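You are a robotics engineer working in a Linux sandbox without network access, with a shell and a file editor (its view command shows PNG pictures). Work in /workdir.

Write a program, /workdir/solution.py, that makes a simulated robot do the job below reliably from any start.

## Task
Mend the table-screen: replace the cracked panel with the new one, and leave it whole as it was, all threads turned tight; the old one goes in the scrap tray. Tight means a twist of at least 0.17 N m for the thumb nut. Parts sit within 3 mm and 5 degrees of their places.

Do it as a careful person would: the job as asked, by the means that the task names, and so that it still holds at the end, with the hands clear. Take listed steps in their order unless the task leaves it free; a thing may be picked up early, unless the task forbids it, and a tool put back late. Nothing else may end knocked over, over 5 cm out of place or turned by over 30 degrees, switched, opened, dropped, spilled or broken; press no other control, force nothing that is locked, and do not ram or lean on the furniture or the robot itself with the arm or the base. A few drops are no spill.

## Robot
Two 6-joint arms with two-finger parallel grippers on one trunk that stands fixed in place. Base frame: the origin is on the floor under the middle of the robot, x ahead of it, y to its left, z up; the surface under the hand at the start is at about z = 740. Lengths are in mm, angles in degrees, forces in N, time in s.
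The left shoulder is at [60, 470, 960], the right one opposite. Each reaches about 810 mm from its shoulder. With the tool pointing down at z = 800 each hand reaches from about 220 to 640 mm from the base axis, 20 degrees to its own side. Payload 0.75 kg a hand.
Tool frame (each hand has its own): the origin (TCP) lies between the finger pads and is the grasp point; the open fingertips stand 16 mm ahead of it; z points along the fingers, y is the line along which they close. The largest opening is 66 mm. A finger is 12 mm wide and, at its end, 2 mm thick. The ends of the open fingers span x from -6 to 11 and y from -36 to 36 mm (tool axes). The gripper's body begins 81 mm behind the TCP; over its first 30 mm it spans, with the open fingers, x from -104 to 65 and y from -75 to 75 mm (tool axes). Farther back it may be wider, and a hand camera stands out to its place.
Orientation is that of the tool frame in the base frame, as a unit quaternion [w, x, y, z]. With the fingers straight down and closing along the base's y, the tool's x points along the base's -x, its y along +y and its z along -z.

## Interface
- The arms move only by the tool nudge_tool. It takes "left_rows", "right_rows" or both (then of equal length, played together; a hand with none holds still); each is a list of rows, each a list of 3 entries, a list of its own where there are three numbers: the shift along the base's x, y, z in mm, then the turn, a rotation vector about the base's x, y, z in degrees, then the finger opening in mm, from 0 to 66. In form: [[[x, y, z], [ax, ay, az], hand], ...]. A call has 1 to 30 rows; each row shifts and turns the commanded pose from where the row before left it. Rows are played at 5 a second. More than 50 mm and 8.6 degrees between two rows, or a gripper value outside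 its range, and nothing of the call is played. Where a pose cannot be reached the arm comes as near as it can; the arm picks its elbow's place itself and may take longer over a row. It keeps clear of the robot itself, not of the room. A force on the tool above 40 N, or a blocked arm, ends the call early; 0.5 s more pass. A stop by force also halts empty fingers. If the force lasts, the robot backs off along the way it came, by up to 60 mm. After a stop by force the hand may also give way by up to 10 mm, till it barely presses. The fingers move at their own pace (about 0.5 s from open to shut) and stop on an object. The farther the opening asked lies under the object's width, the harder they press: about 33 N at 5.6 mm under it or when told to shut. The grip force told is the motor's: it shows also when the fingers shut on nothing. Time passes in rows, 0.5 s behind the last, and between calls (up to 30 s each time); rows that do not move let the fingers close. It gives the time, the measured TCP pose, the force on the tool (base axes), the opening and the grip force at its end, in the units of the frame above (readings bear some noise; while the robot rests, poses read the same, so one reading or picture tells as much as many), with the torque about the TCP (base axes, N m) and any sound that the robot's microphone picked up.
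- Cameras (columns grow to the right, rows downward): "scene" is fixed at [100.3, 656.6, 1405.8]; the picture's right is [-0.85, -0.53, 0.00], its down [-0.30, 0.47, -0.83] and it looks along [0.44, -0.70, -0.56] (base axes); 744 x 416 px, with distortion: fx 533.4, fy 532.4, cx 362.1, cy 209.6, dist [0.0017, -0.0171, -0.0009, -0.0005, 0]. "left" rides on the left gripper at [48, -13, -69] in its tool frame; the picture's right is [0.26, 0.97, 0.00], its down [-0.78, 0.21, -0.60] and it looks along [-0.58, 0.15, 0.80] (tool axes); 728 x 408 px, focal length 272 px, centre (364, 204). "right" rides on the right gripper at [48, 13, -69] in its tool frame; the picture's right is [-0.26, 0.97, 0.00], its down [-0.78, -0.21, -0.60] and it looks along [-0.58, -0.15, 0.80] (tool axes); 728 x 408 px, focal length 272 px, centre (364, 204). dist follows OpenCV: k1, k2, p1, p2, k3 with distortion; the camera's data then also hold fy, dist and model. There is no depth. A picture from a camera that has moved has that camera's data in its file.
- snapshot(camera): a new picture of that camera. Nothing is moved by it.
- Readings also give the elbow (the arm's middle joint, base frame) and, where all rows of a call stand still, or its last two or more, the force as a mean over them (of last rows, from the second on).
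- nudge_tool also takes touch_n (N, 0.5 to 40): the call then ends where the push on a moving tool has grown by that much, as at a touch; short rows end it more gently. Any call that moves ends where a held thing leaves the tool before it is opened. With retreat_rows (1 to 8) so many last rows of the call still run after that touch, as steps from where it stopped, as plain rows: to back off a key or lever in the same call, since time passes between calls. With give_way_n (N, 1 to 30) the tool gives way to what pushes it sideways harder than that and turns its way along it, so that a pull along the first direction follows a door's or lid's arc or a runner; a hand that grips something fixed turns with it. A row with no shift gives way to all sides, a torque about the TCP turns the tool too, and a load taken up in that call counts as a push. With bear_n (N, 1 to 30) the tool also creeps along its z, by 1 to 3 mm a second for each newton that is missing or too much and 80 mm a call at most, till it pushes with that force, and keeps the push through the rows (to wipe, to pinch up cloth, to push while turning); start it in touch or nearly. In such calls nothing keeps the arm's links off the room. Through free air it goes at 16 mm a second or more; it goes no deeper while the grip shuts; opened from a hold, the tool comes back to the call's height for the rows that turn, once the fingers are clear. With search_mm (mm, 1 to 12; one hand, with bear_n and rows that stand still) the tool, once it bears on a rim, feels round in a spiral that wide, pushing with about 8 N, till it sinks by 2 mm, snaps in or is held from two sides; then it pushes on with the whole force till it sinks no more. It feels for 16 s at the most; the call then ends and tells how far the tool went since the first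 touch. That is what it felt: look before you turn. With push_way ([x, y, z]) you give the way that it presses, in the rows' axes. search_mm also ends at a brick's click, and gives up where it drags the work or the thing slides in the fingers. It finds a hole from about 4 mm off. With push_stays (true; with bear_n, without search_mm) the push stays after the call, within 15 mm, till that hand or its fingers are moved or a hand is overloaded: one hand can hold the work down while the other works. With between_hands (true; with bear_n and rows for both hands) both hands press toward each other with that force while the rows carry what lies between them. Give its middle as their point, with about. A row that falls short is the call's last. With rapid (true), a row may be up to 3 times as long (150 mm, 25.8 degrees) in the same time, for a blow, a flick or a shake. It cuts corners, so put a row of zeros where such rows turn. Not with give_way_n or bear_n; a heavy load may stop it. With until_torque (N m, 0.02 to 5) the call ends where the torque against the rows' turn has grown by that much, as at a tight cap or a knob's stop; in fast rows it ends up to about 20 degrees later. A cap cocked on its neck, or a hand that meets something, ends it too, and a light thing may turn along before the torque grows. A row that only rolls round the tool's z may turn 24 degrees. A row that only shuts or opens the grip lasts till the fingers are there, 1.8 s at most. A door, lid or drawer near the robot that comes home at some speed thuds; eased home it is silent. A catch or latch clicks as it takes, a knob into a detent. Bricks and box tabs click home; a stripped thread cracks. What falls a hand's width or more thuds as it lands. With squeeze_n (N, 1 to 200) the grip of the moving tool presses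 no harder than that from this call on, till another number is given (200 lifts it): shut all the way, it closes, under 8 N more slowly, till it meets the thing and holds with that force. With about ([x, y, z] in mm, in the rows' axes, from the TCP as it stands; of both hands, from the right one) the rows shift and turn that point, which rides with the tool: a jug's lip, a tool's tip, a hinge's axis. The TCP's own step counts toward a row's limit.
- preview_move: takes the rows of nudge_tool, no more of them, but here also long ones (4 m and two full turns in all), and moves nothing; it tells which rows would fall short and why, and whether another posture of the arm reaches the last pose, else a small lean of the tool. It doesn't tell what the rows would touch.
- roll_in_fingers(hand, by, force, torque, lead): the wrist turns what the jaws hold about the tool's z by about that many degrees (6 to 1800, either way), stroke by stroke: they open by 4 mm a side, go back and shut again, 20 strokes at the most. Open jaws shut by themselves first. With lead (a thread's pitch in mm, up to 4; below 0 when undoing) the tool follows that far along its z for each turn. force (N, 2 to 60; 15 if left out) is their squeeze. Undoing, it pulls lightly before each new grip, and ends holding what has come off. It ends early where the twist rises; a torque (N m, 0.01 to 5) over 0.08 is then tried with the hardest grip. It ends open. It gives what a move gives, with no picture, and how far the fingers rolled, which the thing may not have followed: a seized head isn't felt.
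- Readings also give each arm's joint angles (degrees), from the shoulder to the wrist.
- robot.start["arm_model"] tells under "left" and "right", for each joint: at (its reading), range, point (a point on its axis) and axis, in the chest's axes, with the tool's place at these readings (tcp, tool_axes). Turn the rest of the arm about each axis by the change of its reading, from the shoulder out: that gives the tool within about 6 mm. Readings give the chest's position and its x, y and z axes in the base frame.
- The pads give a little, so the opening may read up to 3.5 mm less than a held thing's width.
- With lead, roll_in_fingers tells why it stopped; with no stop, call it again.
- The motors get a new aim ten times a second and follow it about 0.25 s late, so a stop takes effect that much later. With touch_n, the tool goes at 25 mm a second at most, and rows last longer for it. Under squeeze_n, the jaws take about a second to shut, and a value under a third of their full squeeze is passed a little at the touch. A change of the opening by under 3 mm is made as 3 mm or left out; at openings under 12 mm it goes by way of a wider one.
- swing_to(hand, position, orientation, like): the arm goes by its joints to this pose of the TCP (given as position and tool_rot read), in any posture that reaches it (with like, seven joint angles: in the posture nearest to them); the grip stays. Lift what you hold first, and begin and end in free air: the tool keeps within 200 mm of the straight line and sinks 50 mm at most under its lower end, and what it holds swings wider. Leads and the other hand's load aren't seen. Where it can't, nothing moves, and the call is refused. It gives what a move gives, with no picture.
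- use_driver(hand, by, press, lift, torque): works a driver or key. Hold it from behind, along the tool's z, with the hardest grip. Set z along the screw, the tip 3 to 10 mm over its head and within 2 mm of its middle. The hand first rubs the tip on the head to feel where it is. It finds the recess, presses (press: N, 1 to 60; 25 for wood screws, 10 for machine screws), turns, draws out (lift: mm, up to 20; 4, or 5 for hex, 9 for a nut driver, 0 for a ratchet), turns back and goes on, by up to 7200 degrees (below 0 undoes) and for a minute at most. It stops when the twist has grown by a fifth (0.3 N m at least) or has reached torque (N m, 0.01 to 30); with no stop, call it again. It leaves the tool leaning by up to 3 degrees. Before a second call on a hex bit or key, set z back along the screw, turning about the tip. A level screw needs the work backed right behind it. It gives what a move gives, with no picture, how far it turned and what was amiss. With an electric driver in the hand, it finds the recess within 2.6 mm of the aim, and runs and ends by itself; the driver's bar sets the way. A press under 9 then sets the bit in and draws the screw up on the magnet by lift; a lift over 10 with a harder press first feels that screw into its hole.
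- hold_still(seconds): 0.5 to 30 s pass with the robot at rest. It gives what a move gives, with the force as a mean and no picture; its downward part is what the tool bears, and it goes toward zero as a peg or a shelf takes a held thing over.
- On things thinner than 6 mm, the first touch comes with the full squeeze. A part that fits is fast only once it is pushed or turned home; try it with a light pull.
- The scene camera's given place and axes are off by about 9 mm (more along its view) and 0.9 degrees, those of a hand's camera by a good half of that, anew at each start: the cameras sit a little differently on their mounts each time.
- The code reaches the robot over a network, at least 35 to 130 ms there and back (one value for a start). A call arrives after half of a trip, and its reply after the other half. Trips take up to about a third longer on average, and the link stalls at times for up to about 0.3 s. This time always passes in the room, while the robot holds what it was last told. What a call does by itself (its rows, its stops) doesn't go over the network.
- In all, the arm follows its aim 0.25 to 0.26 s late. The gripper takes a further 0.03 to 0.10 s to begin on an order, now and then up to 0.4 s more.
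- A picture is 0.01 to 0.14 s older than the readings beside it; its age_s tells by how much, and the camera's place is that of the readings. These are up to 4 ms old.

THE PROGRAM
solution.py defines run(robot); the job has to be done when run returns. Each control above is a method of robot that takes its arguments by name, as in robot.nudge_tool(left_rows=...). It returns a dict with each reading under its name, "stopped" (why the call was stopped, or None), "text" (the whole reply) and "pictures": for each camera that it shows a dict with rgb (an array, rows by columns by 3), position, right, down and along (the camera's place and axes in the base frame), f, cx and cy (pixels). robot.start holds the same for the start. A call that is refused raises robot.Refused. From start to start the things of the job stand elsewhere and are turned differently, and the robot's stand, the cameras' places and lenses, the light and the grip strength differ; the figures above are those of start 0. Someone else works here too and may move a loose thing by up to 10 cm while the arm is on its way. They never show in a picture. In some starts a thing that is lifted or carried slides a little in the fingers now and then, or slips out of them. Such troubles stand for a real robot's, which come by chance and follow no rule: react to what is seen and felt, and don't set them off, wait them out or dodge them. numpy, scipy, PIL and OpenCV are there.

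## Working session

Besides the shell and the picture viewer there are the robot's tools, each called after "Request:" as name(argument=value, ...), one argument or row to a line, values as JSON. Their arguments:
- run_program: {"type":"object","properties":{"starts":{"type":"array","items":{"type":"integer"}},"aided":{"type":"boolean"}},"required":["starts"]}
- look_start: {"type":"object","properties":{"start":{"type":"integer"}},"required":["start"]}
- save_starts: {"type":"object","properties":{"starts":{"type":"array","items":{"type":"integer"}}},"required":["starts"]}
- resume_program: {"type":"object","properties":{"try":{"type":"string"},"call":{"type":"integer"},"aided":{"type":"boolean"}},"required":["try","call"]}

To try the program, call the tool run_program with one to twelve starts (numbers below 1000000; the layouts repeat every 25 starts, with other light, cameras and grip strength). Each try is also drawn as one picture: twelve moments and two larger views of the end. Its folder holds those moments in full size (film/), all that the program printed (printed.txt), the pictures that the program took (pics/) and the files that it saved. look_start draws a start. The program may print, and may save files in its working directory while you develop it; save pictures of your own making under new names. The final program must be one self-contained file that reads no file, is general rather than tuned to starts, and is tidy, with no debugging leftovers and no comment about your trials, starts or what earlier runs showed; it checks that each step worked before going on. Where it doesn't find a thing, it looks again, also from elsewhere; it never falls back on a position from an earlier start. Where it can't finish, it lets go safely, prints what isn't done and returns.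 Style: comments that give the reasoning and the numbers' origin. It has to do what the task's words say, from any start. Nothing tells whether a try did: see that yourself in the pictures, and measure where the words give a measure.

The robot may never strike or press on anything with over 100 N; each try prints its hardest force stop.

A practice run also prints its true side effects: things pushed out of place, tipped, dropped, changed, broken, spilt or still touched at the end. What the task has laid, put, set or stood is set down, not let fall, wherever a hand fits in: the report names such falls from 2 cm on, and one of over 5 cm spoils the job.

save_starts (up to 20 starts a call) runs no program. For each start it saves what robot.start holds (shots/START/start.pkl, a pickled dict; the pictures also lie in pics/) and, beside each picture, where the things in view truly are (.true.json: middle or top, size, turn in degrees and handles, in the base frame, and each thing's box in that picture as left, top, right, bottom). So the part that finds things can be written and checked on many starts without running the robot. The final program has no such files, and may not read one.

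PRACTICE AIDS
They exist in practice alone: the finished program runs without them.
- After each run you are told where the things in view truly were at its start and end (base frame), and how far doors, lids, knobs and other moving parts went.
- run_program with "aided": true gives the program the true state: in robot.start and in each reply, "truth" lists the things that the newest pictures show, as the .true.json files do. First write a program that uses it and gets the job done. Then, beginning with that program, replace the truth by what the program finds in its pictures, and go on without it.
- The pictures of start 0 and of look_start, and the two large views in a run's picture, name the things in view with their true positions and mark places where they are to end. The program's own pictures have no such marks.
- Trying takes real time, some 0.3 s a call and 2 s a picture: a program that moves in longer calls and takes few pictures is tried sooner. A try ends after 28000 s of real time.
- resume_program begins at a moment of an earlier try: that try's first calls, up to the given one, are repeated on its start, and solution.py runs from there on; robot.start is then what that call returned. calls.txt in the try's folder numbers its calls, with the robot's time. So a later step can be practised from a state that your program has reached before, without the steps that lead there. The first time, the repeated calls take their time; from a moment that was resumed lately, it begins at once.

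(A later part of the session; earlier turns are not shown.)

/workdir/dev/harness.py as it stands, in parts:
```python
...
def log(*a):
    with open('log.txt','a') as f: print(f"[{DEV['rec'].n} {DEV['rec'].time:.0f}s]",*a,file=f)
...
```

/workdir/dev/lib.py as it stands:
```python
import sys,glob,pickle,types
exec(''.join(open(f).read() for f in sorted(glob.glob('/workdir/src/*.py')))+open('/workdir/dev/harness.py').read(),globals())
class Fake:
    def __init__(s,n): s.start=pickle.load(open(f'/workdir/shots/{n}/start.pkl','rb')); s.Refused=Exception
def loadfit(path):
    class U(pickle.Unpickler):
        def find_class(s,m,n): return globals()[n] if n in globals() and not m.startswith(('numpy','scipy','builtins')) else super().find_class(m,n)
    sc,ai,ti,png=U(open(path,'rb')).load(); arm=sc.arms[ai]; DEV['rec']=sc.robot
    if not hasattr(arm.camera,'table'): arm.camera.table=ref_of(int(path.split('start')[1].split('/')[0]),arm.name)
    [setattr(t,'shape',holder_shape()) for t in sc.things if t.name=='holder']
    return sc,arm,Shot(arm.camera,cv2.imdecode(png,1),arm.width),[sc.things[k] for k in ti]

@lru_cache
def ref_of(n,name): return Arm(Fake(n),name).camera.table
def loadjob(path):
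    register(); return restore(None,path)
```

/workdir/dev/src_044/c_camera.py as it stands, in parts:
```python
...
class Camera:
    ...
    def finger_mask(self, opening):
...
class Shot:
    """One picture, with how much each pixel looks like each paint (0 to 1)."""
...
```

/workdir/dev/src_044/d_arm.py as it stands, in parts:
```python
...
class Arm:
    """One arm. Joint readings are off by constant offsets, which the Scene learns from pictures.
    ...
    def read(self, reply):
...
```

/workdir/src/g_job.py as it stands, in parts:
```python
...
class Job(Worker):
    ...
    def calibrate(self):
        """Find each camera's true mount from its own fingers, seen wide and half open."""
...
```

Request:
save_starts(
  starts=[240,241,242,243,244,245,246,247,248,249,250,251,252,253,254,255,256,257,258,259],
)

```text
shots/240: start.pkl, pics/000_scene.true.json, pics/000_right.true.json, pics/000_left.true.json
shots/241: start.pkl, pics/000_scene.true.json, pics/000_right.true.json, pics/000_left.true.json
shots/242: start.pkl, pics/000_scene.true.json, pics/000_right.true.json, pics/000_left.true.json
shots/243: start.pkl, pics/000_scene.true.json, pics/000_right.true.json, pics/000_left.true.json
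shots/244: start.pkl, pics/000_scene.true.json, pics/000_right.true.json, pics/000_left.true.json
shots/245: start.pkl, pics/000_scene.true.json, pics/000_right.true.json, pics/000_left.true.json
shots/246: start.pkl, pics/000_scene.true.json, pics/000_right.true.json, pics/000_left.true.json
shots/247: start.pkl, pics/000_scene.true.json, pics/000_right.true.json, pics/000_left.true.json
shots/248: start.pkl, pics/000_scene.true.json, pics/000_right.true.json, pics/000_left.true.json
shots/249: start.pkl, pics/000_scene.true.json, pics/000_right.true.json, pics/000_left.true.json
shots/250: start.pkl, pics/000_scene.true.json, pics/000_right.true.json, pics/000_left.true.json
shots/251: start.pkl, pics/000_scene.true.json, pics/000_right.true.json, pics/000_left.true.json
shots/252: start.pkl, pics/000_scene.true.json, pics/000_right.true.json, pics/000_left.true.json
shots/253: start.pkl, pics/000_scene.true.json, pics/000_right.true.json, pics/000_left.true.json
shots/254: start.pkl, pics/000_scene.true.json, pics/000_right.true.json, pics/000_left.true.json
shots/255: start.pkl, pics/000_scene.true.json, pics/000_right.true.json, pics/000_left.true.json
shots/256: start.pkl, pics/000_scene.true.json, pics/000_right.true.json, pics/000_left.true.json
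shots/257: start.pkl, pics/000_scene.true.json, pics/000_right.true.json, pics/000_left.true.json
shots/258: start.pkl, pics/000_scene.true.json, pics/000_right.true.json, pics/000_left.true.json
shots/259: start.pkl, pics/000_scene.true.json, pics/000_right.true.json, pics/000_left.true.json
```

Request:
save_starts(
  starts=[260,261,262,263,264,265,266,267,268,269,270,271,272,273,274,275,276,277,101,105],
)

```text
shots/260: start.pkl, pics/000_scene.true.json, pics/000_right.true.json, pics/000_left.true.json
shots/261: start.pkl, pics/000_scene.true.json, pics/000_right.true.json, pics/000_left.true.json
shots/262: start.pkl, pics/000_scene.true.json, pics/000_right.true.json, pics/000_left.true.json
shots/263: start.pkl, pics/000_scene.true.json, pics/000_right.true.json, pics/000_left.true.json
shots/264: start.pkl, pics/000_scene.true.json, pics/000_right.true.json, pics/000_left.true.json
shots/265: start.pkl, pics/000_scene.true.json, pics/000_right.true.json, pics/000_left.true.json
shots/266: start.pkl, pics/000_scene.true.json, pics/000_right.true.json, pics/000_left.true.json
shots/267: start.pkl, pics/000_scene.true.json, pics/000_right.true.json, pics/000_left.true.json
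shots/268: start.pkl, pics/000_scene.true.json, pics/000_right.true.json, pics/000_left.true.json
shots/269: start.pkl, pics/000_scene.true.json, pics/000_right.true.json, pics/000_left.true.json
shots/270: start.pkl, pics/000_scene.true.json, pics/000_right.true.json, pics/000_left.true.json
shots/271: start.pkl, pics/000_scene.true.json, pics/000_right.true.json, pics/000_left.true.json
shots/272: start.pkl, pics/000_scene.true.json, pics/000_right.true.json, pics/000_left.true.json
shots/273: start.pkl, pics/000_scene.true.json, pics/000_right.true.json, pics/000_left.true.json
shots/274: start.pkl, pics/000_scene.true.json, pics/000_right.true.json, pics/000_left.true.json
shots/275: start.pkl, pics/000_scene.true.json, pics/000_right.true.json, pics/000_left.true.json
shots/276: start.pkl, pics/000_scene.true.json, pics/000_right.true.json, pics/000_left.true.json
shots/277: start.pkl, pics/000_scene.true.json, pics/000_right.true.json, pics/000_left.true.json
shots/101: start.pkl, pics/000_scene.true.json, pics/000_right.true.json, pics/000_left.true.json
shots/105: start.pkl, pics/000_scene.true.json, pics/000_right.true.json, pics/000_left.true.json
```

```bash
cd /workdir; cat dev/casts.py dev/findtest.py
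```

```text
exec(open('/workdir/dev/lib.py').read())
DEV['verbose']=False; DEV['dump']=False
def ab(c): c=np.asarray(c,float); return np.array([np.log(c[1]/c[0]),np.log(c[1]/c[2]),c[1]])
out={}
for d in sys.argv[1:]:
  for f in sorted(glob.glob(d+'/L*.pkl')):
    sc,arm,shot,things=loadfit(f)
    if not _fit(sc,arm,shot,things): ok=False
    else: ok=True
    soft=cv2.GaussianBlur(shot.rgb,(0,0),0.8)+6
    grey=soft[(cv2.erode(shot.mask,np.ones((25,25),np.uint8))>0)&(soft.mean(2)<95)]
    eye=inv(arm.world()@arm.camera.mount)
    solids=[(p,eye@fr) for p,fr in sc.solids([t for t in sc.things if t.name!='leaflet'],[o for o in sc.arms if o is not arm])]
    v,u=np.mgrid[4:404:6,4:724:6]; px=np.c_[u.ravel(),v.ravel()].astype(float); rays=arm.camera.ray(px)
    dep,idx=first_hit(solids,rays); paints=np.array([p.paint for p,_ in solids]+[NOTHING])[idx]
    W=inv(eye); dirs=rays@W[:3,:3].T; t=(TABLE-W[2,3])/np.minimum(dirs[:,2],-1e-3); P=W[:3,3]+dirs*t[:,None]
    st=sc.things[0].world()[:3,3] if sc.things[0].placed() else np.array([440,50,0])
    tab=(idx<0)&(P[:,0]>st[0]-170)&(P[:,0]<st[0]+20)&(np.abs(P[:,1]-st[1]-50)<300)&(P[:,0]>290)
    free=shot.free(px); col=soft[v.ravel(),u.ravel()]
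    row=[ab(np.median(grey,0))]
    for m in (paints==GREEN,tab,paints==CREAM):
        m=m&free
        row.append(ab(np.median(col[m],0)) if m.sum()>25 else np.full(3,np.nan))
    out.setdefault((d[-8:],arm.name),[]).append((f[-12:-4],ok,np.array(row)))
pickle.dump(out,open('/tmp/casts.pkl','wb'))
for k,v in out.items():
    A=np.array([r[2] for r in v]); print(k,len(v))
    for i,n in enumerate(['grey','green','table','cream']):
        print('   ',n,*['[%s]'%' '.join(('%.2f' if j<2 else '%.0f')%x for x in np.nanpercentile(A[:,i,j],[5,50,95])) for j in range(3)])
exec(open('/workdir/dev/lib.py').read())
import json
Scene.fit=_fit
def grid(x,y,s): return np.array([(a,b,TABLE) for a in np.arange(*x,s) for b in np.arange(*y,s)])
for n in [int(a) for a in sys.argv[1:]] or [0,1,2,3,4,6,7,8,11,14,17,21]:
    r=Fake(n); T={}; r.start,views=pickle.load(open(f'runs/017_start{n}/views.pkl','rb'))
    views=[(a,q,w,cv2.imdecode(p,1)) for a,q,w,p,t in views]
    for f in glob.glob(f'shots/{n}/pics/*.true.json'):
        j=json.load(open(f)); T.update({t['name']:t for t in (j if isinstance(j,list) else j['things']) if 'centre' in t})
    arms={h:Arm(r,h) for h in('left','right')}
    stand,rail,nl,nr,old,new,tray=th=Thing('stand',stand_shape()),Thing('rail',rail_shape()),Thing('nutL',nut_shape()),Thing('nutR',nut_shape()),Thing('old',panel_shape()),Thing('new',panel_shape()),Thing('tray',tray_shape())
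    holder=Thing('holder',holder_shape()); sc=Scene(r,list(arms.values()),list(th)+[holder]); sc.put(holder,new,np.eye(4),[.01]*6)
    sc.put(rail,stand,pose((0,0,POST_TOP)),[.1]*6); sc.put(old,stand,pose((0,0,BASE_TOP)),[.1]*6)
    sc.put(nl,stand,pose((0,88,RAIL_TOP)),[.1]*6); sc.put(nr,stand,pose((0,-88,RAIL_TOP)),[.1]*6)
    def err(t,name,per=180): return '(%.0f %.0f %.0f)'%(*(t.pose[:2,3]-T[name]['centre'][:2]),wrap(yaw_of(t.pose)-T[name]['yaw']-90*(t is not tray)-0,per))
    cal=[A.camera.calibrate([(r.start['pictures'][h]['rgb'],A.width)]+[(p,w) for a,q,w,p in views[:4] if a==h]) for h,A in arms.items()]
    for h,A in arms.items(): A.q=[q for a,q,w,p in views if a==h][0]
    print(n,np.round(cal,2)); t0=time.time()
    for k in (5,7,4,6,0,2):
        a,q,w,p=views[k]; A=arms[a]; A.travel+=norm(q-A.q); A.q=q; s=Shot(A.camera,p,w); out=[]
        for t,name,args in((stand,'table screen stand',(np.eye(4),grid((280,640),(-300,330),15),np.arange(-45,46,9))),(new,'new panel',(pose((0,0,8)),grid((220,560),(-400,600),10),np.arange(0,180,7.5))),(tray,'scrap tray',(np.eye(4),grid((220,560),(-500,500),15),np.arange(0,180,10)))):
            sc.shares={}; sc.seen={}
            if t.pose is None: g,ar,shown=sc.guess(A,s,t,*args); ok=g is not None and shown>.8 and sc.confirm(A,s,t,g); tag='F%5.0f %.2f'%(ar,shown)
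            else: ok=sc.fit(A,s,sc.group(t))>SURE; tag=' '*11
            out+=['%5s%s %-14s %.2f/%3.0f'%(t.name,tag,ok and err(t,name,90),sc.shares.get(t,-1),sc.seen.get(t,0))]
        print('  ',k,a[0],*out)
        cv2.imwrite(f'/tmp/f{n}_{k}.png',overlay(sc,A,s,[t for t in th if t.pose is not None and (t.parent is None or t.parent.pose is not None)])[...,::-1])
        A.q=[q for a2,q,w,p in views if a2==a][0] if 1 else A.q
    print('%.1fs'%(time.time()-t0))
```

```bash
cd /workdir; cat > dev/expo.py <<'E'
exec(open('/workdir/dev/lib.py').read())
import os
rows=[]; 
for n in sorted(map(int,os.listdir('/workdir/shots'))):
    r=Fake(n)
    for h in('left','right'):
        A=Arm(r,h); rgb=r.start['pictures'][h]['rgb']; soft=cv2.GaussianBlur(rgb.astype(np.float32),(0,0),1.5)+6
        a=np.log(soft[...,1]/soft[...,0])-np.log(A.camera.table[1]/A.camera.table[0]); b=np.log(soft[...,1]/soft[...,2])-np.log(A.camera.table[1]/A.camera.table[2])
        g=(a>0.19)&(b>-0.12)&(b<0.15)&(soft[...,1]>70)&(A.camera.finger_mask(66)==0); g=cv2.erode(np.uint8(g),np.ones((3,3)))>0
        s=Shot(A.camera,rgb,66)
        sup=A.camera.calibrate([(rgb,A.width)])
        noise=np.median(np.abs(cv2.Laplacian(rgb[...,1].astype(np.float32),-1)))
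        rows.append((n,h[0],*A.camera.table,np.log(A.camera.table[0]/A.camera.table[1]),np.log(A.camera.table[0]/A.camera.table[2]),g.sum(),np.median(a[g]),np.median(b[g]),np.median(soft[g][:,1])/A.camera.table[1],sup,noise,rgb.mean()))
pickle.dump(rows,open('/tmp/expo.pkl','wb'))
X=np.array([r[2:] for r in rows],float)
print('R G B r/g r/b ng ga gb gl cal noise mean'); print(np.nanpercentile(X,[0,2,10,50,90,98,100],axis=0))
for k,rev in((0,1),(0,0),(6,0),(9,0),(10,1)):
    print(); 
    for r in sorted(rows,key=lambda r:r[2+k],reverse=bool(rev))[:7]: print(r[:2],np.array(r[2:]))
E
OMP_NUM_THREADS=1 python3 dev/expo.py 2>&1 | grep -v Warn
```

```text
  return _methods._mean(a, axis=axis, dtype=dtype,
  ret = um.true_divide(
  ret = ret.dtype.type(ret / rcount)
R G B r/g r/b ng ga gb gl cal noise mean
[[  112.85    92.57    64.19     0.1      0.4      0.       0.24    -0.03     0.64     0.69     2.      67.96]
 [  143.35   115.65    76.43     0.14     0.46  4540.78     0.31    -0.03     0.74     0.77     2.      84.92]
 [  156.87   127.28    85.38     0.16     0.51  5811.9      0.32    -0.02     0.92     0.83     2.      91.47]
 [  180.02   147.44    98.92     0.21     0.6   9388.       0.34     0.       1.02     0.93     3.     103.38]
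 [  207.4    166.93   114.29     0.25     0.7  14947.8      0.35     0.02     1.13     0.99     6.     116.53]
 [  226.74   183.57   124.38     0.27     0.73 17782.54     0.36     0.04     1.19     1.       6.     122.84]
 [  260.14   218.74   147.02     0.31     0.77 23246.       0.38     0.06     1.34     1.       6.     143.73]]

(105, 'l') [ 260.14  218.74  147.02    0.17    0.57 5879.      0.24    0.02    1.      0.77    4.    143.73]
(13, 'r') [  242.43   190.49   129.59     0.24     0.63 16743.       0.32     0.       0.98     0.88     4.     109.89]
(213, 'r') [   nan    nan    nan    nan    nan   0.      nan    nan    nan   0.98   5.   106.23]
(244, 'l') [ 238.7   187.85  120.53    0.24    0.68 3618.      0.32   -0.01    1.04    0.9     2.    119.12]
(220, 'r') [ 233.52  173.56  118.15    0.3     0.68 7730.      0.33   -0.      1.01    0.85    4.    132.  ]
(221, 'l') [ 227.1   181.69  119.34    0.22    0.64 4492.      0.34   -0.01    0.93    0.79    6.    115.13]
(17, 'r') [ 224.87  183.92  121.37    0.2     0.62 7887.      0.34    0.02    0.95    0.96    3.    118.56]

(223, 'l') [  139.48   113.23    79.18     0.21     0.57 15320.       0.36     0.       1.2      0.9      4.      97.71]
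(211, 'l') [ 142.78  119.55   88.86    0.18    0.47 9293.      0.36    0.01    1.07    0.88    3.     92.48]
(8, 'l') [  142.88   111.42    76.48     0.25     0.62 16198.       0.35     0.03     1.13     0.9      3.      89.81]
(22, 'l') [ 143.29  110.66   74.73    0.26    0.65 7731.      0.35   -0.      1.14    0.93    2.     79.58]
(5, 'l') [ 143.65  119.04   79.6     0.19    0.59 7476.      0.34    0.      1.1     0.9     4.     93.15]
(214, 'r') [  144.75   115.41    74.06     0.23     0.67 11095.       0.36    -0.       1.13     0.9      2.      84.76]
(0, 'l') [ 146.58  125.45   88.83    0.16    0.5  6056.      0.34   -0.02    1.06    0.91    5.     84.74]

(105, 'l') [ 260.14  218.74  147.02    0.17    0.57 5879.      0.24    0.02    1.      0.77    4.    143.73]
(6, 'r') [  163.75   135.09    85.77     0.19     0.65 15269.       0.28     0.04     1.09     0.83     5.     103.45]
(105, 'r') [  220.61   186.16   130.81     0.17     0.52 11743.       0.31     0.03     1.       0.83     3.     121.45]
(20, 'r') [  187.64   141.02    87.4      0.29     0.76 13042.       0.31     0.01     1.09     0.85     4.      97.56]
(208, 'l') [ 213.03  171.6   117.89    0.22    0.59 9238.      0.32    0.02    1.01    0.95    3.    118.47]
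(217, 'l') [  200.38   159.64   103.97     0.23     0.66 13011.       0.32     0.03     0.95     0.9      4.     103.68]
(14, 'l') [  187.75   158.59   108.27     0.17     0.55 14473.       0.32     0.02     1.02     0.88     2.     107.24]

(219, 'l') [  199.16   161.46   110.79     0.21     0.59 17791.       0.32     0.01     1.04     0.69     2.     104.39]
(274, 'l') [ 167.86  141.53   98.41    0.17    0.53 7416.      0.32    0.02    1.      0.71    5.     93.59]
(234, 'l') [  185.68   148.91   100.05     0.22     0.62 20420.       0.32     0.04     1.05     0.72     3.      99.05]
(269, 'l') [ 182.6   147.05   95.22    0.22    0.65 6211.      0.34   -0.01    1.06    0.75    2.     94.66]
(270, 'l') [ 158.56  125.89   76.42    0.23    0.73 4768.      0.34   -0.02    1.14    0.76    4.     85.93]
(105, 'l') [ 260.14  218.74  147.02    0.17    0.57 5879.      0.24    0.02    1.      0.77    4.    143.73]
(273, 'l') [  158.82   126.01    82.47     0.23     0.66 15282.       0.33     0.       1.34     0.78     6.     101.62]

(0, 'r') [  169.01   140.05   100.43     0.19     0.52 11629.       0.35     0.       1.03     0.88     6.     102.06]
(21, 'l') [ 204.27  161.68  109.25    0.23    0.63 5827.      0.33    0.01    0.93    0.87    6.    114.73]
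(23, 'r') [ 216.6   165.76  105.16    0.27    0.72 8827.      0.33    0.02    0.9     0.85    6.    108.88]
(200, 'r') [ 175.6   140.54   91.25    0.22    0.65 8398.      0.35   -0.      1.12    0.89    6.    100.13]
(205, 'l') [ 178.16  146.16   96.45    0.2     0.61 7413.      0.33   -0.      1.04    0.93    6.    110.72]
(206, 'l') [  185.16   145.22    91.26     0.24     0.71 13517.       0.32     0.01     1.1      0.99     6.     105.37]
(209, 'l') [  218.64   174.66   118.59     0.22     0.61 11855.       0.32     0.03     0.94     0.95     6.     123.58]
```

```bash
cd /workdir; ls; wc -l src/*.py; cat dev/build.sh; cat dev/drops.txt; ls runs | tail -20
```

```text
L0014_07l.jpg
L0014_13l.jpg
L0016_01r.jpg
L0016_08l.jpg
L0016_09l.jpg
L0016_09r.jpg
L0016_14l.jpg
L0016_15l.jpg
L0018_01r.jpg
L0018_02r.jpg
L0018_10l.jpg
L0018_10r.jpg
L0018_15r.jpg
L0018_16l.jpg
L0021_11l.jpg
L0021_11r.jpg
L0021_16l.jpg
L0021_17l.jpg
L0023_03l.jpg
L0023_04l.jpg
L0023_12r.jpg
L0023_17r.jpg
L0025_05l.jpg
L0025_13r.jpg
L0030_06r.jpg
L0030_14l.jpg
L0030_18l.jpg
L0031_12l.jpg
L0033_06l.jpg
L0033_07l.jpg
L0033_08l.jpg
L0035_18l.jpg
L0035_19l.jpg
__pycache__
dev
pics
runs
shots
solution.py
src
src_033
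start0
    80 src/a_base.py
   178 src/b_shapes.py
   240 src/c_camera.py
   312 src/d_arm.py
   393 src/e_scene.py
   286 src/f_work.py
   882 src/g_job.py
  2371 total
#!/bin/bash
# dev build: library + harness + experiment
cd /workdir; cat src/*.py dev/harness.py $1 > solution.py; python3 -m py_compile solution.py
{'by_new': {(429, 172): 'nutL-', (372, 261): 'nutL-', (454, 308): 'nutR-', (405, 278): 'rail+'}}
044_start20
044_start21
044_start22
044_start23
044_start24
044_start3
044_start4
044_start6
045_start101
045_start103
045_start104
045_start105
045_start107
045_start109
045_start110
045_start111
045_start112
045_start115
045_start120
045_start122
```

```bash
cd /workdir; cat src/a_base.py src/b_shapes.py src/c_camera.py
```

```text
from contextlib import suppress
from functools import lru_cache
from itertools import product

import cv2
import numpy as np
from scipy.ndimage import map_coordinates
from scipy.spatial.transform import Rotation

# Lengths are in mm and angles in degrees. A pose is a 4 x 4 matrix. A twist is a small change
# of pose: three turns, then three shifts.
RAD = np.pi / 180
UP = np.array([0.0, 0.0, 1.0])
DOWN = np.diag([-1.0, 1.0, -1.0])  # fingers straight down, closing along the base's y
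inv = np.linalg.inv
norm = np.linalg.norm


class Trouble(Exception):
    """A step that did not work; the text says what was seen or felt."""


def turn(vector):
    return Rotation.from_rotvec(vector, degrees=True).as_matrix()


def turn_of(matrix):
    return Rotation.from_matrix(matrix).as_rotvec(degrees=True)


def pose(place=(0, 0, 0), axes=None):
    out = np.eye(4)
    out[:3, 3] = place
    if axes is not None:
        out[:3, :3] = axes
    return out


def upright(x, y, z, yaw):
    return pose((x, y, z), turn(UP * yaw))


def yaw_of(frame):
    return np.degrees(np.arctan2(frame[1, 0], frame[0, 0]))


def tilt_of(frame):
    return np.degrees(np.arccos(min(1.0, abs(frame[2, 2]))))


def shifted(frame, by):
    return pose(by) @ frame


def apply(frame, points):
    return np.asarray(points, float) @ frame[:3, :3].T + frame[:3, 3]


def between(start, end):
    """The twist from one pose to another, in base axes, about the poses' own origin."""
    return np.r_[turn_of(end[:3, :3] @ start[:3, :3].T), end[:3, 3] - start[:3, 3]]


def twisted(frame, twist):
    """The pose after a twist that is given in its own axes."""
    return frame @ pose(twist[3:], turn(twist[:3]))


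def carry(frame):
    """The matrix that restates a twist in the frame's own axes as one of its parent frame."""
    out = np.zeros((6, 6))
    out[:3, :3] = out[3:, 3:] = frame[:3, :3]
    out[3:, :3] = np.cross(frame[:3, 3], frame[:3, :3].T).T * RAD
    return out


def wrap(angle, period=360.0):
    return (angle + period / 2) % period - period / 2


# ---------------------------------------------------------------------------------------------
# Shapes. Each thing is a few convex prisms, sized from close pictures of it.
# ---------------------------------------------------------------------------------------------
NOTHING, GREEN, CREAM, BRASS, BLACK, WOOD, OTHER, STRIPE, PINK = range(9)

TABLE = 740.0
TABLE_FRONT = 210.0  # the robot's own stand reaches about this far
STUD_Y = 88.0       # the studs stand this far either side of the screen's middle
BASE_TOP = 20.0     # heights above the table: the foot of the panel,
POST_TOP = 140.0    # the posts' ends, on which the rail lies,
RAIL_TOP = 152.0    # the rail's top, on which the nuts bear,
STUD_TOP = 165.0    # and the tips of the studs
NUT_HIGH = 15.0
PANEL_HALF, PANEL_HIGH = 80.5, 118.0
HOLDER_FLOOR = 8.0  # the new panel stands this high in its holder
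TRAY_FLOOR, TRAY_RIM = 4.0, 30.0


class Prism:
    """A convex outline drawn out along one axis, with sample points on its edges and faces."""

    def __init__(self, outline, span, paint, axis=2, trust=1.0):
        outline = np.asarray(outline, float)
        following = np.roll(outline, -1, 0)
        if np.sum(outline[:, 0] * following[:, 1] - outline[:, 1] * following[:, 0]) < 0:
            outline = outline[::-1]
        n = len(outline)
        side = np.roll(outline, -1, 0) - outline
        outward = np.c_[side[:, 1], -side[:, 0]] / norm(side, axis=1)[:, None]
        low, high = sorted(span)
        self.corners = np.roll(np.r_[np.c_[outline, np.full(n, low)],
                                     np.c_[outline, np.full(n, high)]], axis + 1, 1)
        self.normals = np.roll(np.r_[np.c_[outward, np.zeros(n)], [[0, 0, -1], [0, 0, 1]]],
                               axis + 1, 1)
        self.levels = np.r_[(outward * outline).sum(1), -low, high]
        self.paint, self.trust = paint, trust
        self.middle = self.corners.mean(0)
        self.radius = norm(self.corners - self.middle, axis=1).max()
        # An edge is two corners and the two faces that meet in it; it gets a point every 4 mm.
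        i = np.arange(n)
        j = (i + 1) % n
        edges = np.r_[np.c_[i, j, i, np.full(n, n)], np.c_[i + n, j + n, i, np.full(n, n + 1)],
                      np.c_[j, j + n, i, j]]
        points, steps, faces = [], [], []
        for a, b, *pair in edges:
            along = self.corners[b] - self.corners[a]
            count = max(1, round(norm(along) / 4))
            points += [self.corners[a] + along * (k + 0.5) / count for k in range(count)]
            steps += [along / count] * count
            faces += [pair] * count
        self.points, self.steps, self.faces = np.array(points), np.array(steps), np.array(faces)

    def patches(self, random):
        """Random points on the faces, about one to 150 mm2, and their normals times their areas."""
        n = len(self.corners) // 2
        i = np.arange(n)
        j = (i + 1) % n
        triangles = np.r_[np.c_[i, j, j + n, i], np.c_[i, i + n, j + n, i],
                          np.c_[0 * i, i, j, 0 * i + n], np.c_[0 * i + n, i + n, j + n, 0 * i + n + 1]]
        corners = self.corners[triangles[:, :3]]
        areas = norm(np.cross(corners[:, 1] - corners[:, 0], corners[:, 2] - corners[:, 0]), axis=1) / 2
        count = int(np.clip(areas.sum() / 150, 40, 250))
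        pick = np.searchsorted(np.cumsum(areas), (np.arange(count) + 0.5) / count * areas.sum())
        points = np.einsum("nk,nkd->nd", random.dirichlet([1, 1, 1], count), corners[pick])
        return points, self.normals[triangles[pick, 3]] * areas.sum() / count

    def gap(self, points):
        """How far points (in the prism's frame) lie outside; never more than the true gap."""
        return (points @ self.normals.T - self.levels).max(-1)


def box(x, y, z, paint, trust=1.0):
    return Prism([(x[0], y[0]), (x[1], y[0]), (x[1], y[1]), (x[0], y[1])], z, paint, 2, trust)


def disc(y, radius, z, paint, trust=1.0, sides=32):
    angle = np.arange(sides) * 2 * np.pi / sides
    return Prism(np.c_[radius * np.cos(angle), y + radius * np.sin(angle)], z, paint, 2, trust)


def stand_shape():
    # The base's edges are rounded and its long sides are beaded, so its outline counts less.
    parts = [box((-40.1, 40.1), (-108.9, 108.9), (3, 17), GREEN, 0.4),
             box((-37, 37), (-106, 106), (0, BASE_TOP), GREEN, 0),
             box((-42, 42), (-105, 105), (7, 13), OTHER, 0)]
    height = (BASE_TOP, POST_TOP)
    for side in (1, -1):
        cheek = (side * 73.3, side * 81.5)
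        parts += [box((-10.7, 10.7), (side * 81.5, side * 97.7), height, GREEN),
                  box((-10.7, -3.6), cheek, height, GREEN), box((3.6, 10.7), cheek, height, GREEN),
                  disc(side * STUD_Y, 3, (POST_TOP, STUD_TOP), OTHER, 0, 8)]
    return parts


def rail_shape():
    angle = np.linspace(0, np.pi, 17)
    crest = np.c_[48 * np.cos(angle), 12 + 16.8 * np.sin(angle)]
    return [box((-11.8, 11.8), (-103.8, 103.8), (0.1, 11.9), GREEN),
            Prism(crest, (-5.2, 5.2), GREEN, 0, 0.4)]


HEAD = np.array([0, 0, 9.75])  # the middle of a nut's head


def nut_shape():
    # The twelve-sided head, 25 mm over its corners, is taken as round; a collar lies under it.
    return [disc(0, 12.2, (4.5, NUT_HIGH), BRASS), disc(0, 7.9, (0, 4.5), BRASS, 0.5, 16)]


def resting(shape, axes):
    """The pose of a shape that is turned so and lies on the plane z = 0, over the origin."""
    corners = np.concatenate([prism.corners for prism in shape]) @ axes.T
    return pose((*-(corners.min(0) + corners.max(0))[:2] / 2, -corners[:, 2].min()), axes)


# A nut comes to rest upright, upside down, on the rim of its head, or on both collar and rim.
NUT_LIES = [resting(nut_shape(), turn(UP * yaw) @ turn([0, tilt, 0]))
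            for tilt, yaw in [(0, 0), (180, 0), *product((90, 46), range(0, 360, 20))]]


def panel_shape():
    return [box((-3, 3), (-PANEL_HALF, PANEL_HALF), (0, PANEL_HIGH), CREAM)]


def flower_shape(side):
    """The eight petals painted on one face of a panel. They tell it from the leaflet's paper."""
    half = np.array([(11.6, 0.7), (18, 3.5), (24, 5.2), (31, 6.0), (37, 5.5), (42, 3.8), (45, 1.2)])
    petal = np.r_[half, half[::-1] * [1, -1]]
    return [Prism(petal @ turn(UP * angle)[:2, :2] + [0, PANEL_HIGH / 2], (side * 3, side * 3.02), PINK, 0, 0.25)
            for angle in range(0, 360, 45)]


FLOWERS = {side: flower_shape(side) for side in (1, -1)}
# Seen from right above, a panel's face may look like the table or like the panel's top; only the
# top's other edge is sure to show.
PANEL_FROM_ABOVE = [box((-3, 3), (-PANEL_HALF, PANEL_HALF), (PANEL_HIGH - 0.2, PANEL_HIGH), STRIPE),
                    box((-2.9, 2.9), (0.1 - PANEL_HALF, PANEL_HALF - 0.1), (0, PANEL_HIGH - 0.2), OTHER, 0)]


def holder_shape():
    """The slotted holder, in the frame of the panel that stands in it."""
    return [box((-35, 35), (-50, 50), (-HOLDER_FLOOR, 0), WOOD, 0),
            box((-20, 20), (-50, 50), (0, 30 - HOLDER_FLOOR), WOOD, 0)]


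def tray_shape():
    """220 x 170 mm, long side along x, with rounded corners."""
    outline = [(sx * x, sy * y) for sx, sy, order in ((1, 1, 1), (-1, 1, -1), (-1, -1, 1), (1, -1, -1))
               for x, y in ((110, 74), (107, 82), (99, 85))[::order]]
    walls = [box((-98, 98), (side * 81, side * 84.5), (1, TRAY_RIM - 0.5), BLACK, 0) for side in (1, -1)]
    walls += [box((side * 106, side * 109.5), (-73, 73), (1, TRAY_RIM - 0.5), BLACK, 0) for side in (1, -1)]
    return [Prism(outline, (0, TRAY_RIM), BLACK, 2, 0.3)] + walls


def leaflet_shape():
    """The room that is left to the leaflet, which leans back behind the screen (screen's frame)."""
    return [Prism([(0, 60), (280, 208), (280, 260), (0, 260)], (-150, 330), NOTHING, 1, 0)]


PLATFORM = box((0, 160), (-400, 400), (780, 880), OTHER, 0)  # the front of what bears the arms


@lru_cache
def gripper_shape(opening):
    """The fingers, the camera, the body and the wrist of a gripper, in its tool frame."""
    parts = [box((-104, 65), (-75, 75), (-111, -81), OTHER, 0),
             box((-104, 80), (-80, 80), (-150, -111), OTHER, 0),
             box((-50, 50), (-50, 50), (-240, -150), OTHER, 0),
             box((30, 75), (-40, 40), (-81, -58), OTHER, 0)]
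    for side in (1, -1):
        inner = side * opening / 2
        parts += [Prism([(16, -2), (16, 9), (0, 12), (0, -8)], (inner, inner + side * 9), OTHER, 1, 0),
                  Prism([(0, -8), (0, 12), (-27, 18), (-27, -17)], (inner, inner + side * 21), OTHER, 1, 0),
                  Prism([(-27, -17), (-27, 18), (-42, 24), (-81, 24), (-81, -35)],
                        (inner + side * 3, inner + side * 45), OTHER, 1, 0)]
    return parts


# ---------------------------------------------------------------------------------------------
# Pictures
# ---------------------------------------------------------------------------------------------
# The three straight edges that a finger shows to its own hand's camera (outer, inner and tip),
# in tool axes for the finger on the +y side of a shut gripper. They were triangulated from
# pictures at several openings. Behind them: which side of each edge is the finger.
FINGER_EDGES = np.array([[[8.56, 2.21, 15], [16.71, 19.36, -25]],
                         [[-1.15, -0.14, 15], [-23.32, 6.07, -45]],
                         [[7.5, -0.04, 15.34], [-1.0, -0.21, 14.96]]])
FINGER_SIDES = np.array([1, -1, -1])
FINGER_HULLS = [np.array([[8.6, 2.2, 15.3], [8.6, 0, 15.3], [-1.2, -0.2, 15.3], [-1.2, 2.2, 15.3],
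                          [-27, 7, -55], [17.5, 21, -29], [17.5, 4.5, -29], [-27, 33, -55]]),
                np.array([[17.5, 21, -29], [17.5, 4.5, -29], [-27, 7, -55], [24, 6, -42],
                          [24, 27, -42], [24, 6, -58], [24, 45, -52], [-27, 45, -62],
                          [-27, 7, -75], [10, 7, -70]])]
TIP = 15.5  # the fingertips' way ahead of the TCP


def finger(points, side, opening):
    return (points + [0, opening / 2, 0]) * [1, side, 1]


def sample(image, pixels):
    return map_coordinates(image, [pixels[..., 1], pixels[..., 0]], order=1, mode="nearest")


def ramp(value, zero, one):
    return np.clip((value - zero) / (one - zero), 0, 1)


class Camera:
    """A hand's camera: its lens, and its mount (its pose in the tool frame)."""

    def __init__(self, picture, tool):
        axes = Rotation.from_matrix(np.c_[picture["right"], picture["down"], picture["along"]])
        self.told = inv(tool) @ pose(picture["position"], axes.as_matrix())
        self.mount = self.told
        self.f = picture["f"]
        self.centre = np.array([picture["cx"], picture["cy"]]) - 0.5
        self.size = np.array(picture["rgb"].shape[1::-1])
        self.table = self.table_colour(picture["rgb"], tool)

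    def table_colour(self, rgb, tool):
        """The colour in which this camera shows the wooden table, from a picture of its middle."""
        x, y = np.mgrid[290:430:5.0, -150:300:5.0].reshape(2, -1)
        pixels = self.pixel(apply(inv(tool @ self.mount), np.c_[x, y, np.full_like(x, TABLE)]))
        column, row = np.int32(pixels[((pixels > 0) & (pixels < self.size - 1)).all(1)]).T
        colours = (cv2.GaussianBlur(rgb.astype(np.float32), (0, 0), 2) + 6)[row, column]
        # Wood is 1.1 to 1.3 times as red as green, and 1.6 to 2.1 times as red as blue.
        return np.median(colours[(colours[:, :1] > colours[:, 1:] * [1.03, 1.4]).all(1)], 0)

    def pixel(self, points):
        return points[..., :2] / np.maximum(points[..., 2:], 1.0) * self.f + self.centre

    def ray(self, pixels):
        return np.c_[(pixels - self.centre) / self.f, np.ones(len(pixels))]

    def slope(self, points, normals):
        """How far a point's image moves along the normal for a twist in the camera's frame."""
        depth = points[:, 2:]
        pull = self.f / depth * np.c_[normals, -(normals * points[:, :2]).sum(1) / depth[:, 0]]
        return np.c_[np.cross(points, pull) * RAD, pull]

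    def finger_mask(self, opening):
        mask = np.zeros(self.size[::-1], np.uint8)
        for side in (1, -1):
            for hull in FINGER_HULLS:
                points = apply(inv(self.mount), finger(hull, side, opening))
                points[:, 2] = np.maximum(points[:, 2], 6)
                cv2.fillConvexPoly(mask, cv2.convexHull(np.int32(self.pixel(points))), 1)
        return cv2.dilate(mask, cv2.getStructuringElement(cv2.MORPH_ELLIPSE, (9, 9)))

    def _finger_points(self, mount, opening):
        """Points on the fingers' edges (camera frame), with the image normals that point out."""
        points, normals = [], []
        for side in (1, -1):
            for edge, inside, count in zip(FINGER_EDGES, FINGER_SIDES, (30, 30, 8)):
                a, b = apply(inv(mount), finger(edge, side, opening))
                along = self.pixel(b) - self.pixel(a)
                points.append(a + (b - a) * np.linspace(0.06, 0.9, count)[:, None])
                normals.append(np.tile(along[::-1] * [1, -1] * inside * side / norm(along), (count, 1)))
        return np.concatenate(points), np.concatenate(normals)

    def calibrate(self, shots):
        """Find the true mount from pictures (rgb, opening) of the hand's own open fingers."""
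        greys = [(cv2.GaussianBlur(rgb.astype(np.float32).mean(2), (0, 0), 0.6), opening)
                 for rgb, opening in shots]
        # The mount is off by some 5 mm, most along the view: first try all shifts to 3 times that.
        across = np.arange(-11, 11.1, 1.0)
        shifts = np.stack(np.meshgrid(across, across, np.arange(-18, 18.1, 2)), -1).reshape(-1, 3)
        score = 0
        for grey, opening in greys:
            points, normals = (part[::3] for part in self._finger_points(self.told, opening))
            dark = np.minimum(cv2.GaussianBlur(grey, (0, 0), 1), 110)
            at = self.pixel(points - shifts[:, None])
            score = score + (sample(dark, at + 3 * normals) - sample(dark, at - 3 * normals)).sum(1)
        off = np.r_[0, 0, 0, shifts[score.argmax()]]
        prior = np.diag(1 / np.array([0.35, 0.35, 0.35, 4, 4, 6]) ** 2)
        for reach in (6, 4, 3, 2, 2, 2):
            hessian, gradient, misses = prior.copy(), prior @ off, []
            for grey, opening in greys:
                points, normals = self._finger_points(twisted(self.told, off), opening)
                steps = np.arange(-reach - 2, reach + 2.1, 0.25)
                profile = sample(grey, self.pixel(points)[:, None] + steps[:, None] * normals[:, None])
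                rise = np.gradient(profile, axis=1) * 4
                peak = rise[:, 8:-8].argmax(1) + 8
                rows, window = np.arange(len(points))[:, None], peak[:, None] + np.arange(-5, 6)
                top = rise[rows, window]
                weight = np.maximum(top - 0.4 * top[:, 5:6], 0) + 1e-9
                miss = (weight * steps[window]).sum(1) / weight.sum(1)
                good = (top[:, 5] > 8) & (profile[rows[:, 0], peak - 8] < 95)
                slope = self.slope(points, normals)
                trust = good / (0.4 ** 2 + (2 * miss / reach) ** 2 * 0.64)
                hessian += slope.T @ (slope * trust[:, None])
                gradient += slope.T @ (trust * miss)
                misses.append(np.where(good, np.abs(miss), 9))
            off = off - np.linalg.solve(hessian, gradient)
        self.mount = twisted(self.told, off)
        return np.mean(np.concatenate(misses) < 0.6)


class Shot:
    """One picture, with how much each pixel looks like each paint (0 to 1)."""

    def __init__(self, camera, rgb, opening):
        self.camera = camera
        self.rgb = rgb.astype(np.float32)
        self.mask = camera.finger_mask(opening)
        soft = cv2.GaussianBlur(self.rgb, (0, 0), 0.8) + 6
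        # Colours are taken against the table's, as a = log green/red and b = log green/blue. So
        # measured, (a, b) is (0.34, 0) for the green paint, (-0.04, 0.35) for brass, (0.17, -0.35)
        # for paper and the black tray, (0.1, -0.08) for a panel in the shade, (0.15, -0.22) for
        # one in the light, and (-0.25, -0.3) for its petals.
        red, light, blue = np.moveaxis(np.log(soft / camera.table), 2, 0)
        a, b = light - red, light - blue
        plain = ramp(a - 0.1 * np.maximum(light, 0), 0.025, 0.06) * ramp(b, 0.13, 0.05)
        petal = ramp(a + b, -0.14, -0.2) * ramp(a, -0.38, -0.32)
        cream = (np.maximum(plain, petal) * ramp(a, 0.28, 0.21) * ramp(b - a / 3, -0.35, -0.31)
                 * ramp(light, -1.25, -0.95))
        # The panel's top edge is often overexposed to white. So is paper, but that is wide.
        white = np.float32(ramp(soft.min(2), 185, 215))
        white -= 0.45 * cv2.morphologyEx(white, cv2.MORPH_OPEN, np.ones((21, 21), np.uint8))
        # Where the lamp is mirrored in a nut, its top is bright yellow or white: a bright patch
        # that borders on brass is brass too.
        brass = np.float32(ramp(a + b, 0.09, 0.19) * ramp(a, 0.24, 0.17))
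        bright = np.float32(ramp((soft / soft.max((0, 1)))[..., :2].min(2), 0.8, 0.88))
        glare = cv2.dilate(cv2.erode(brass, np.ones((3, 3), np.uint8)), np.ones((9, 9), np.uint8))
        for _ in range(45):
            glare = np.minimum(cv2.dilate(glare, np.ones((3, 3), np.uint8)), bright)
        # A panel's top, up to 30 px wide, has 1.5 times the blue of the table or the holder beside it.
        stripe = cv2.morphologyEx(np.float32(blue), cv2.MORPH_TOPHAT, np.ones((35, 35), np.uint8))
        self.paint = {
            STRIPE: ramp(stripe, 0.15, 0.4) * ramp(blue, 0.0, 0.25),
            PINK: ramp(a, 0.02, -0.08) * ramp(b, -0.06, -0.14),
            GREEN: ramp(a, 0.21, 0.29) * ramp(b, -0.24, -0.15),
            CREAM: np.maximum(cream, white),
            BRASS: np.maximum(brass, glare),
            BLACK: (ramp(np.hypot(a - 0.16, b + 0.33) - 0.15 * ramp(light, -0.7, -1.1), 0.22, 0.12)
                    * ramp(light, -0.05, -0.3)),
            WOOD: ramp(np.abs(a + 0.02), 0.14, 0.09) * ramp(np.abs(b), 0.24, 0.18)}

    def free(self, pixels, border=4):
        """Which pixels lie in the picture and aren't behind the hand's own fingers."""
        inside = ((pixels > border) & (pixels < self.camera.size - 1 - border)).all(-1)
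        at = np.int32(np.where(inside[..., None], pixels + 0.5, 0))
        return inside & (self.mask[at[..., 1], at[..., 0]] == 0)

    def find_edges(self, outline, reach):
        """For each outline point, the way (pixels, outward) to its paint's edge, and if found."""
        steps = np.arange(-reach - 2.5, reach + 2.6, 0.5)
        line = outline.pixels[:, None] + steps[:, None] * outline.normals[:, None]
        along = outline.normals[:, None, ::-1] * [-1, 1]
        colour = sum(np.stack([sample(self.rgb[..., c], line + k * along) for c in range(3)], -1)
                     for k in (-1, 0, 1)) / 3
        like = np.zeros(line.shape[:2])
        for paint in np.unique(outline.paint):
            these = outline.paint == paint
            like[these] = sample(self.paint[paint], line[these])
        # The paint says which edge is meant; the colour's half-way point says where it lies.
        drop = (like[:, :-10] + like[:, 2:-8] - like[:, 8:-2] - like[:, 10:]) / 2 * outline.sign[:, None]
        # The leaflet and its drawings, or a nut's shadow, may have the same paint: there any edge may do.
        mimicked = np.isin(outline.paint, (CREAM, GREEN, BRASS))[:, None]
        drop = np.maximum(drop, 0.4 * mimicked * (np.minimum(like[:, :-10], like[:, 2:-8]) > 0.3))
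        change = norm(colour[:, 2:] - colour[:, :-2], axis=2)[:, 4:-4]
        steps = steps[5:-5]
        best = (np.clip(drop, 0, 1) ** 2 * np.sqrt(change) * np.exp(-(steps / reach) ** 2 / 4)).argmax(1)
        rows = np.arange(len(best))
        window = colour[rows[:, None], best[:, None] + np.arange(11)]
        contrast = window[:, -2:].mean(1) - window[:, :2].mean(1)
        rise = np.diff((window * contrast[:, None]).sum(2), axis=1)
        weight = np.maximum(rise - 0.35 * rise.max(1, keepdims=True), 0) + 1e-9
        way = steps[best] + (weight * (np.arange(10) - 4.5) / 2).sum(1) / weight.sum(1)
        return way, (drop[rows, best] > 0.35) & (norm(contrast, axis=1) > 12)


def first_hit(solids, rays):
    """Depth and index of the first solid (prism, pose in the camera's frame) on each ray."""
    depth, index = np.full(len(rays), np.inf), np.full(len(rays), -1)
    for k, (prism, frame) in enumerate(solids):
        normals = prism.normals @ frame[:3, :3].T
        facing = rays @ normals.T
        facing[np.abs(facing) < 1e-9] = 1e-9
        cut = (prism.levels + normals @ frame[:3, 3]) / facing
        enter = np.where(facing < 0, cut, 0).max(1)
        hit = (enter > 0) & (enter < np.where(facing > 0, cut, np.inf).min(1)) & (enter < depth)
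        depth[hit], index[hit] = enter[hit], k
    return depth, index


class Outline:
    """The points of some solids' outlines at which a change of paint ought to be seen."""

    def __init__(self, shot, solids, wanted):
        camera, rows = shot.camera, [np.zeros((0, 7))]
        for k in wanted:
            prism, frame = solids[k]
            front = prism.levels + prism.normals @ frame[:3, :3].T @ frame[:3, 3] < 0
            rim = front[prism.faces[:, 0]] != front[prism.faces[:, 1]]
            points, steps = apply(frame, prism.points[rim]), prism.steps[rim] @ frame[:3, :3].T
            plane = np.cross(points, steps)
            plane *= -np.sign(plane @ apply(frame, prism.middle))[:, None]
            length = norm(camera.pixel(points + steps) - camera.pixel(points), axis=1)
            rows.append(np.c_[points, plane[:, :2] / (norm(plane[:, :2], axis=1)[:, None] + 1e-9),
                              prism.trust * np.minimum(1, length / 5), np.full(len(points), k)])
        rows = np.concatenate(rows)
        rows = rows[(rows[:, 2] > 20) & (rows[:, 5] > 0.03) & shot.free(camera.pixel(rows[:, :3]))]
        pixels, normals, solid = camera.pixel(rows[:, :3]), rows[:, 3:5], rows[:, 6].astype(int)
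        paints = np.array([prism.paint for prism, _ in solids] + [NOTHING])
        (_, inner), (_, edge), (beyond, outer), (_, farther) = (
            first_hit(solids, camera.ray(pixels + way * normals)) for way in (-3, -0.3, 0.5, 3))
        own, other = paints[solid], paints[outer]
        keep = ((edge == solid) & (paints[inner] == own) & (other != own) & (other != OTHER)
                & (paints[farther] == other) & (beyond > rows[:, 2] - 2.5))
        self.points, self.pixels, self.normals = rows[keep, :3], pixels[keep], normals[keep]
        self.weight, self.solid = rows[keep, 5], solid[keep]
        # Green is the surest paint, so an edge against green is sought as the start of green.
        self.paint = np.where(other == GREEN, GREEN, own)[keep]
        self.sign = np.where(other == GREEN, -1, 1)[keep]
```

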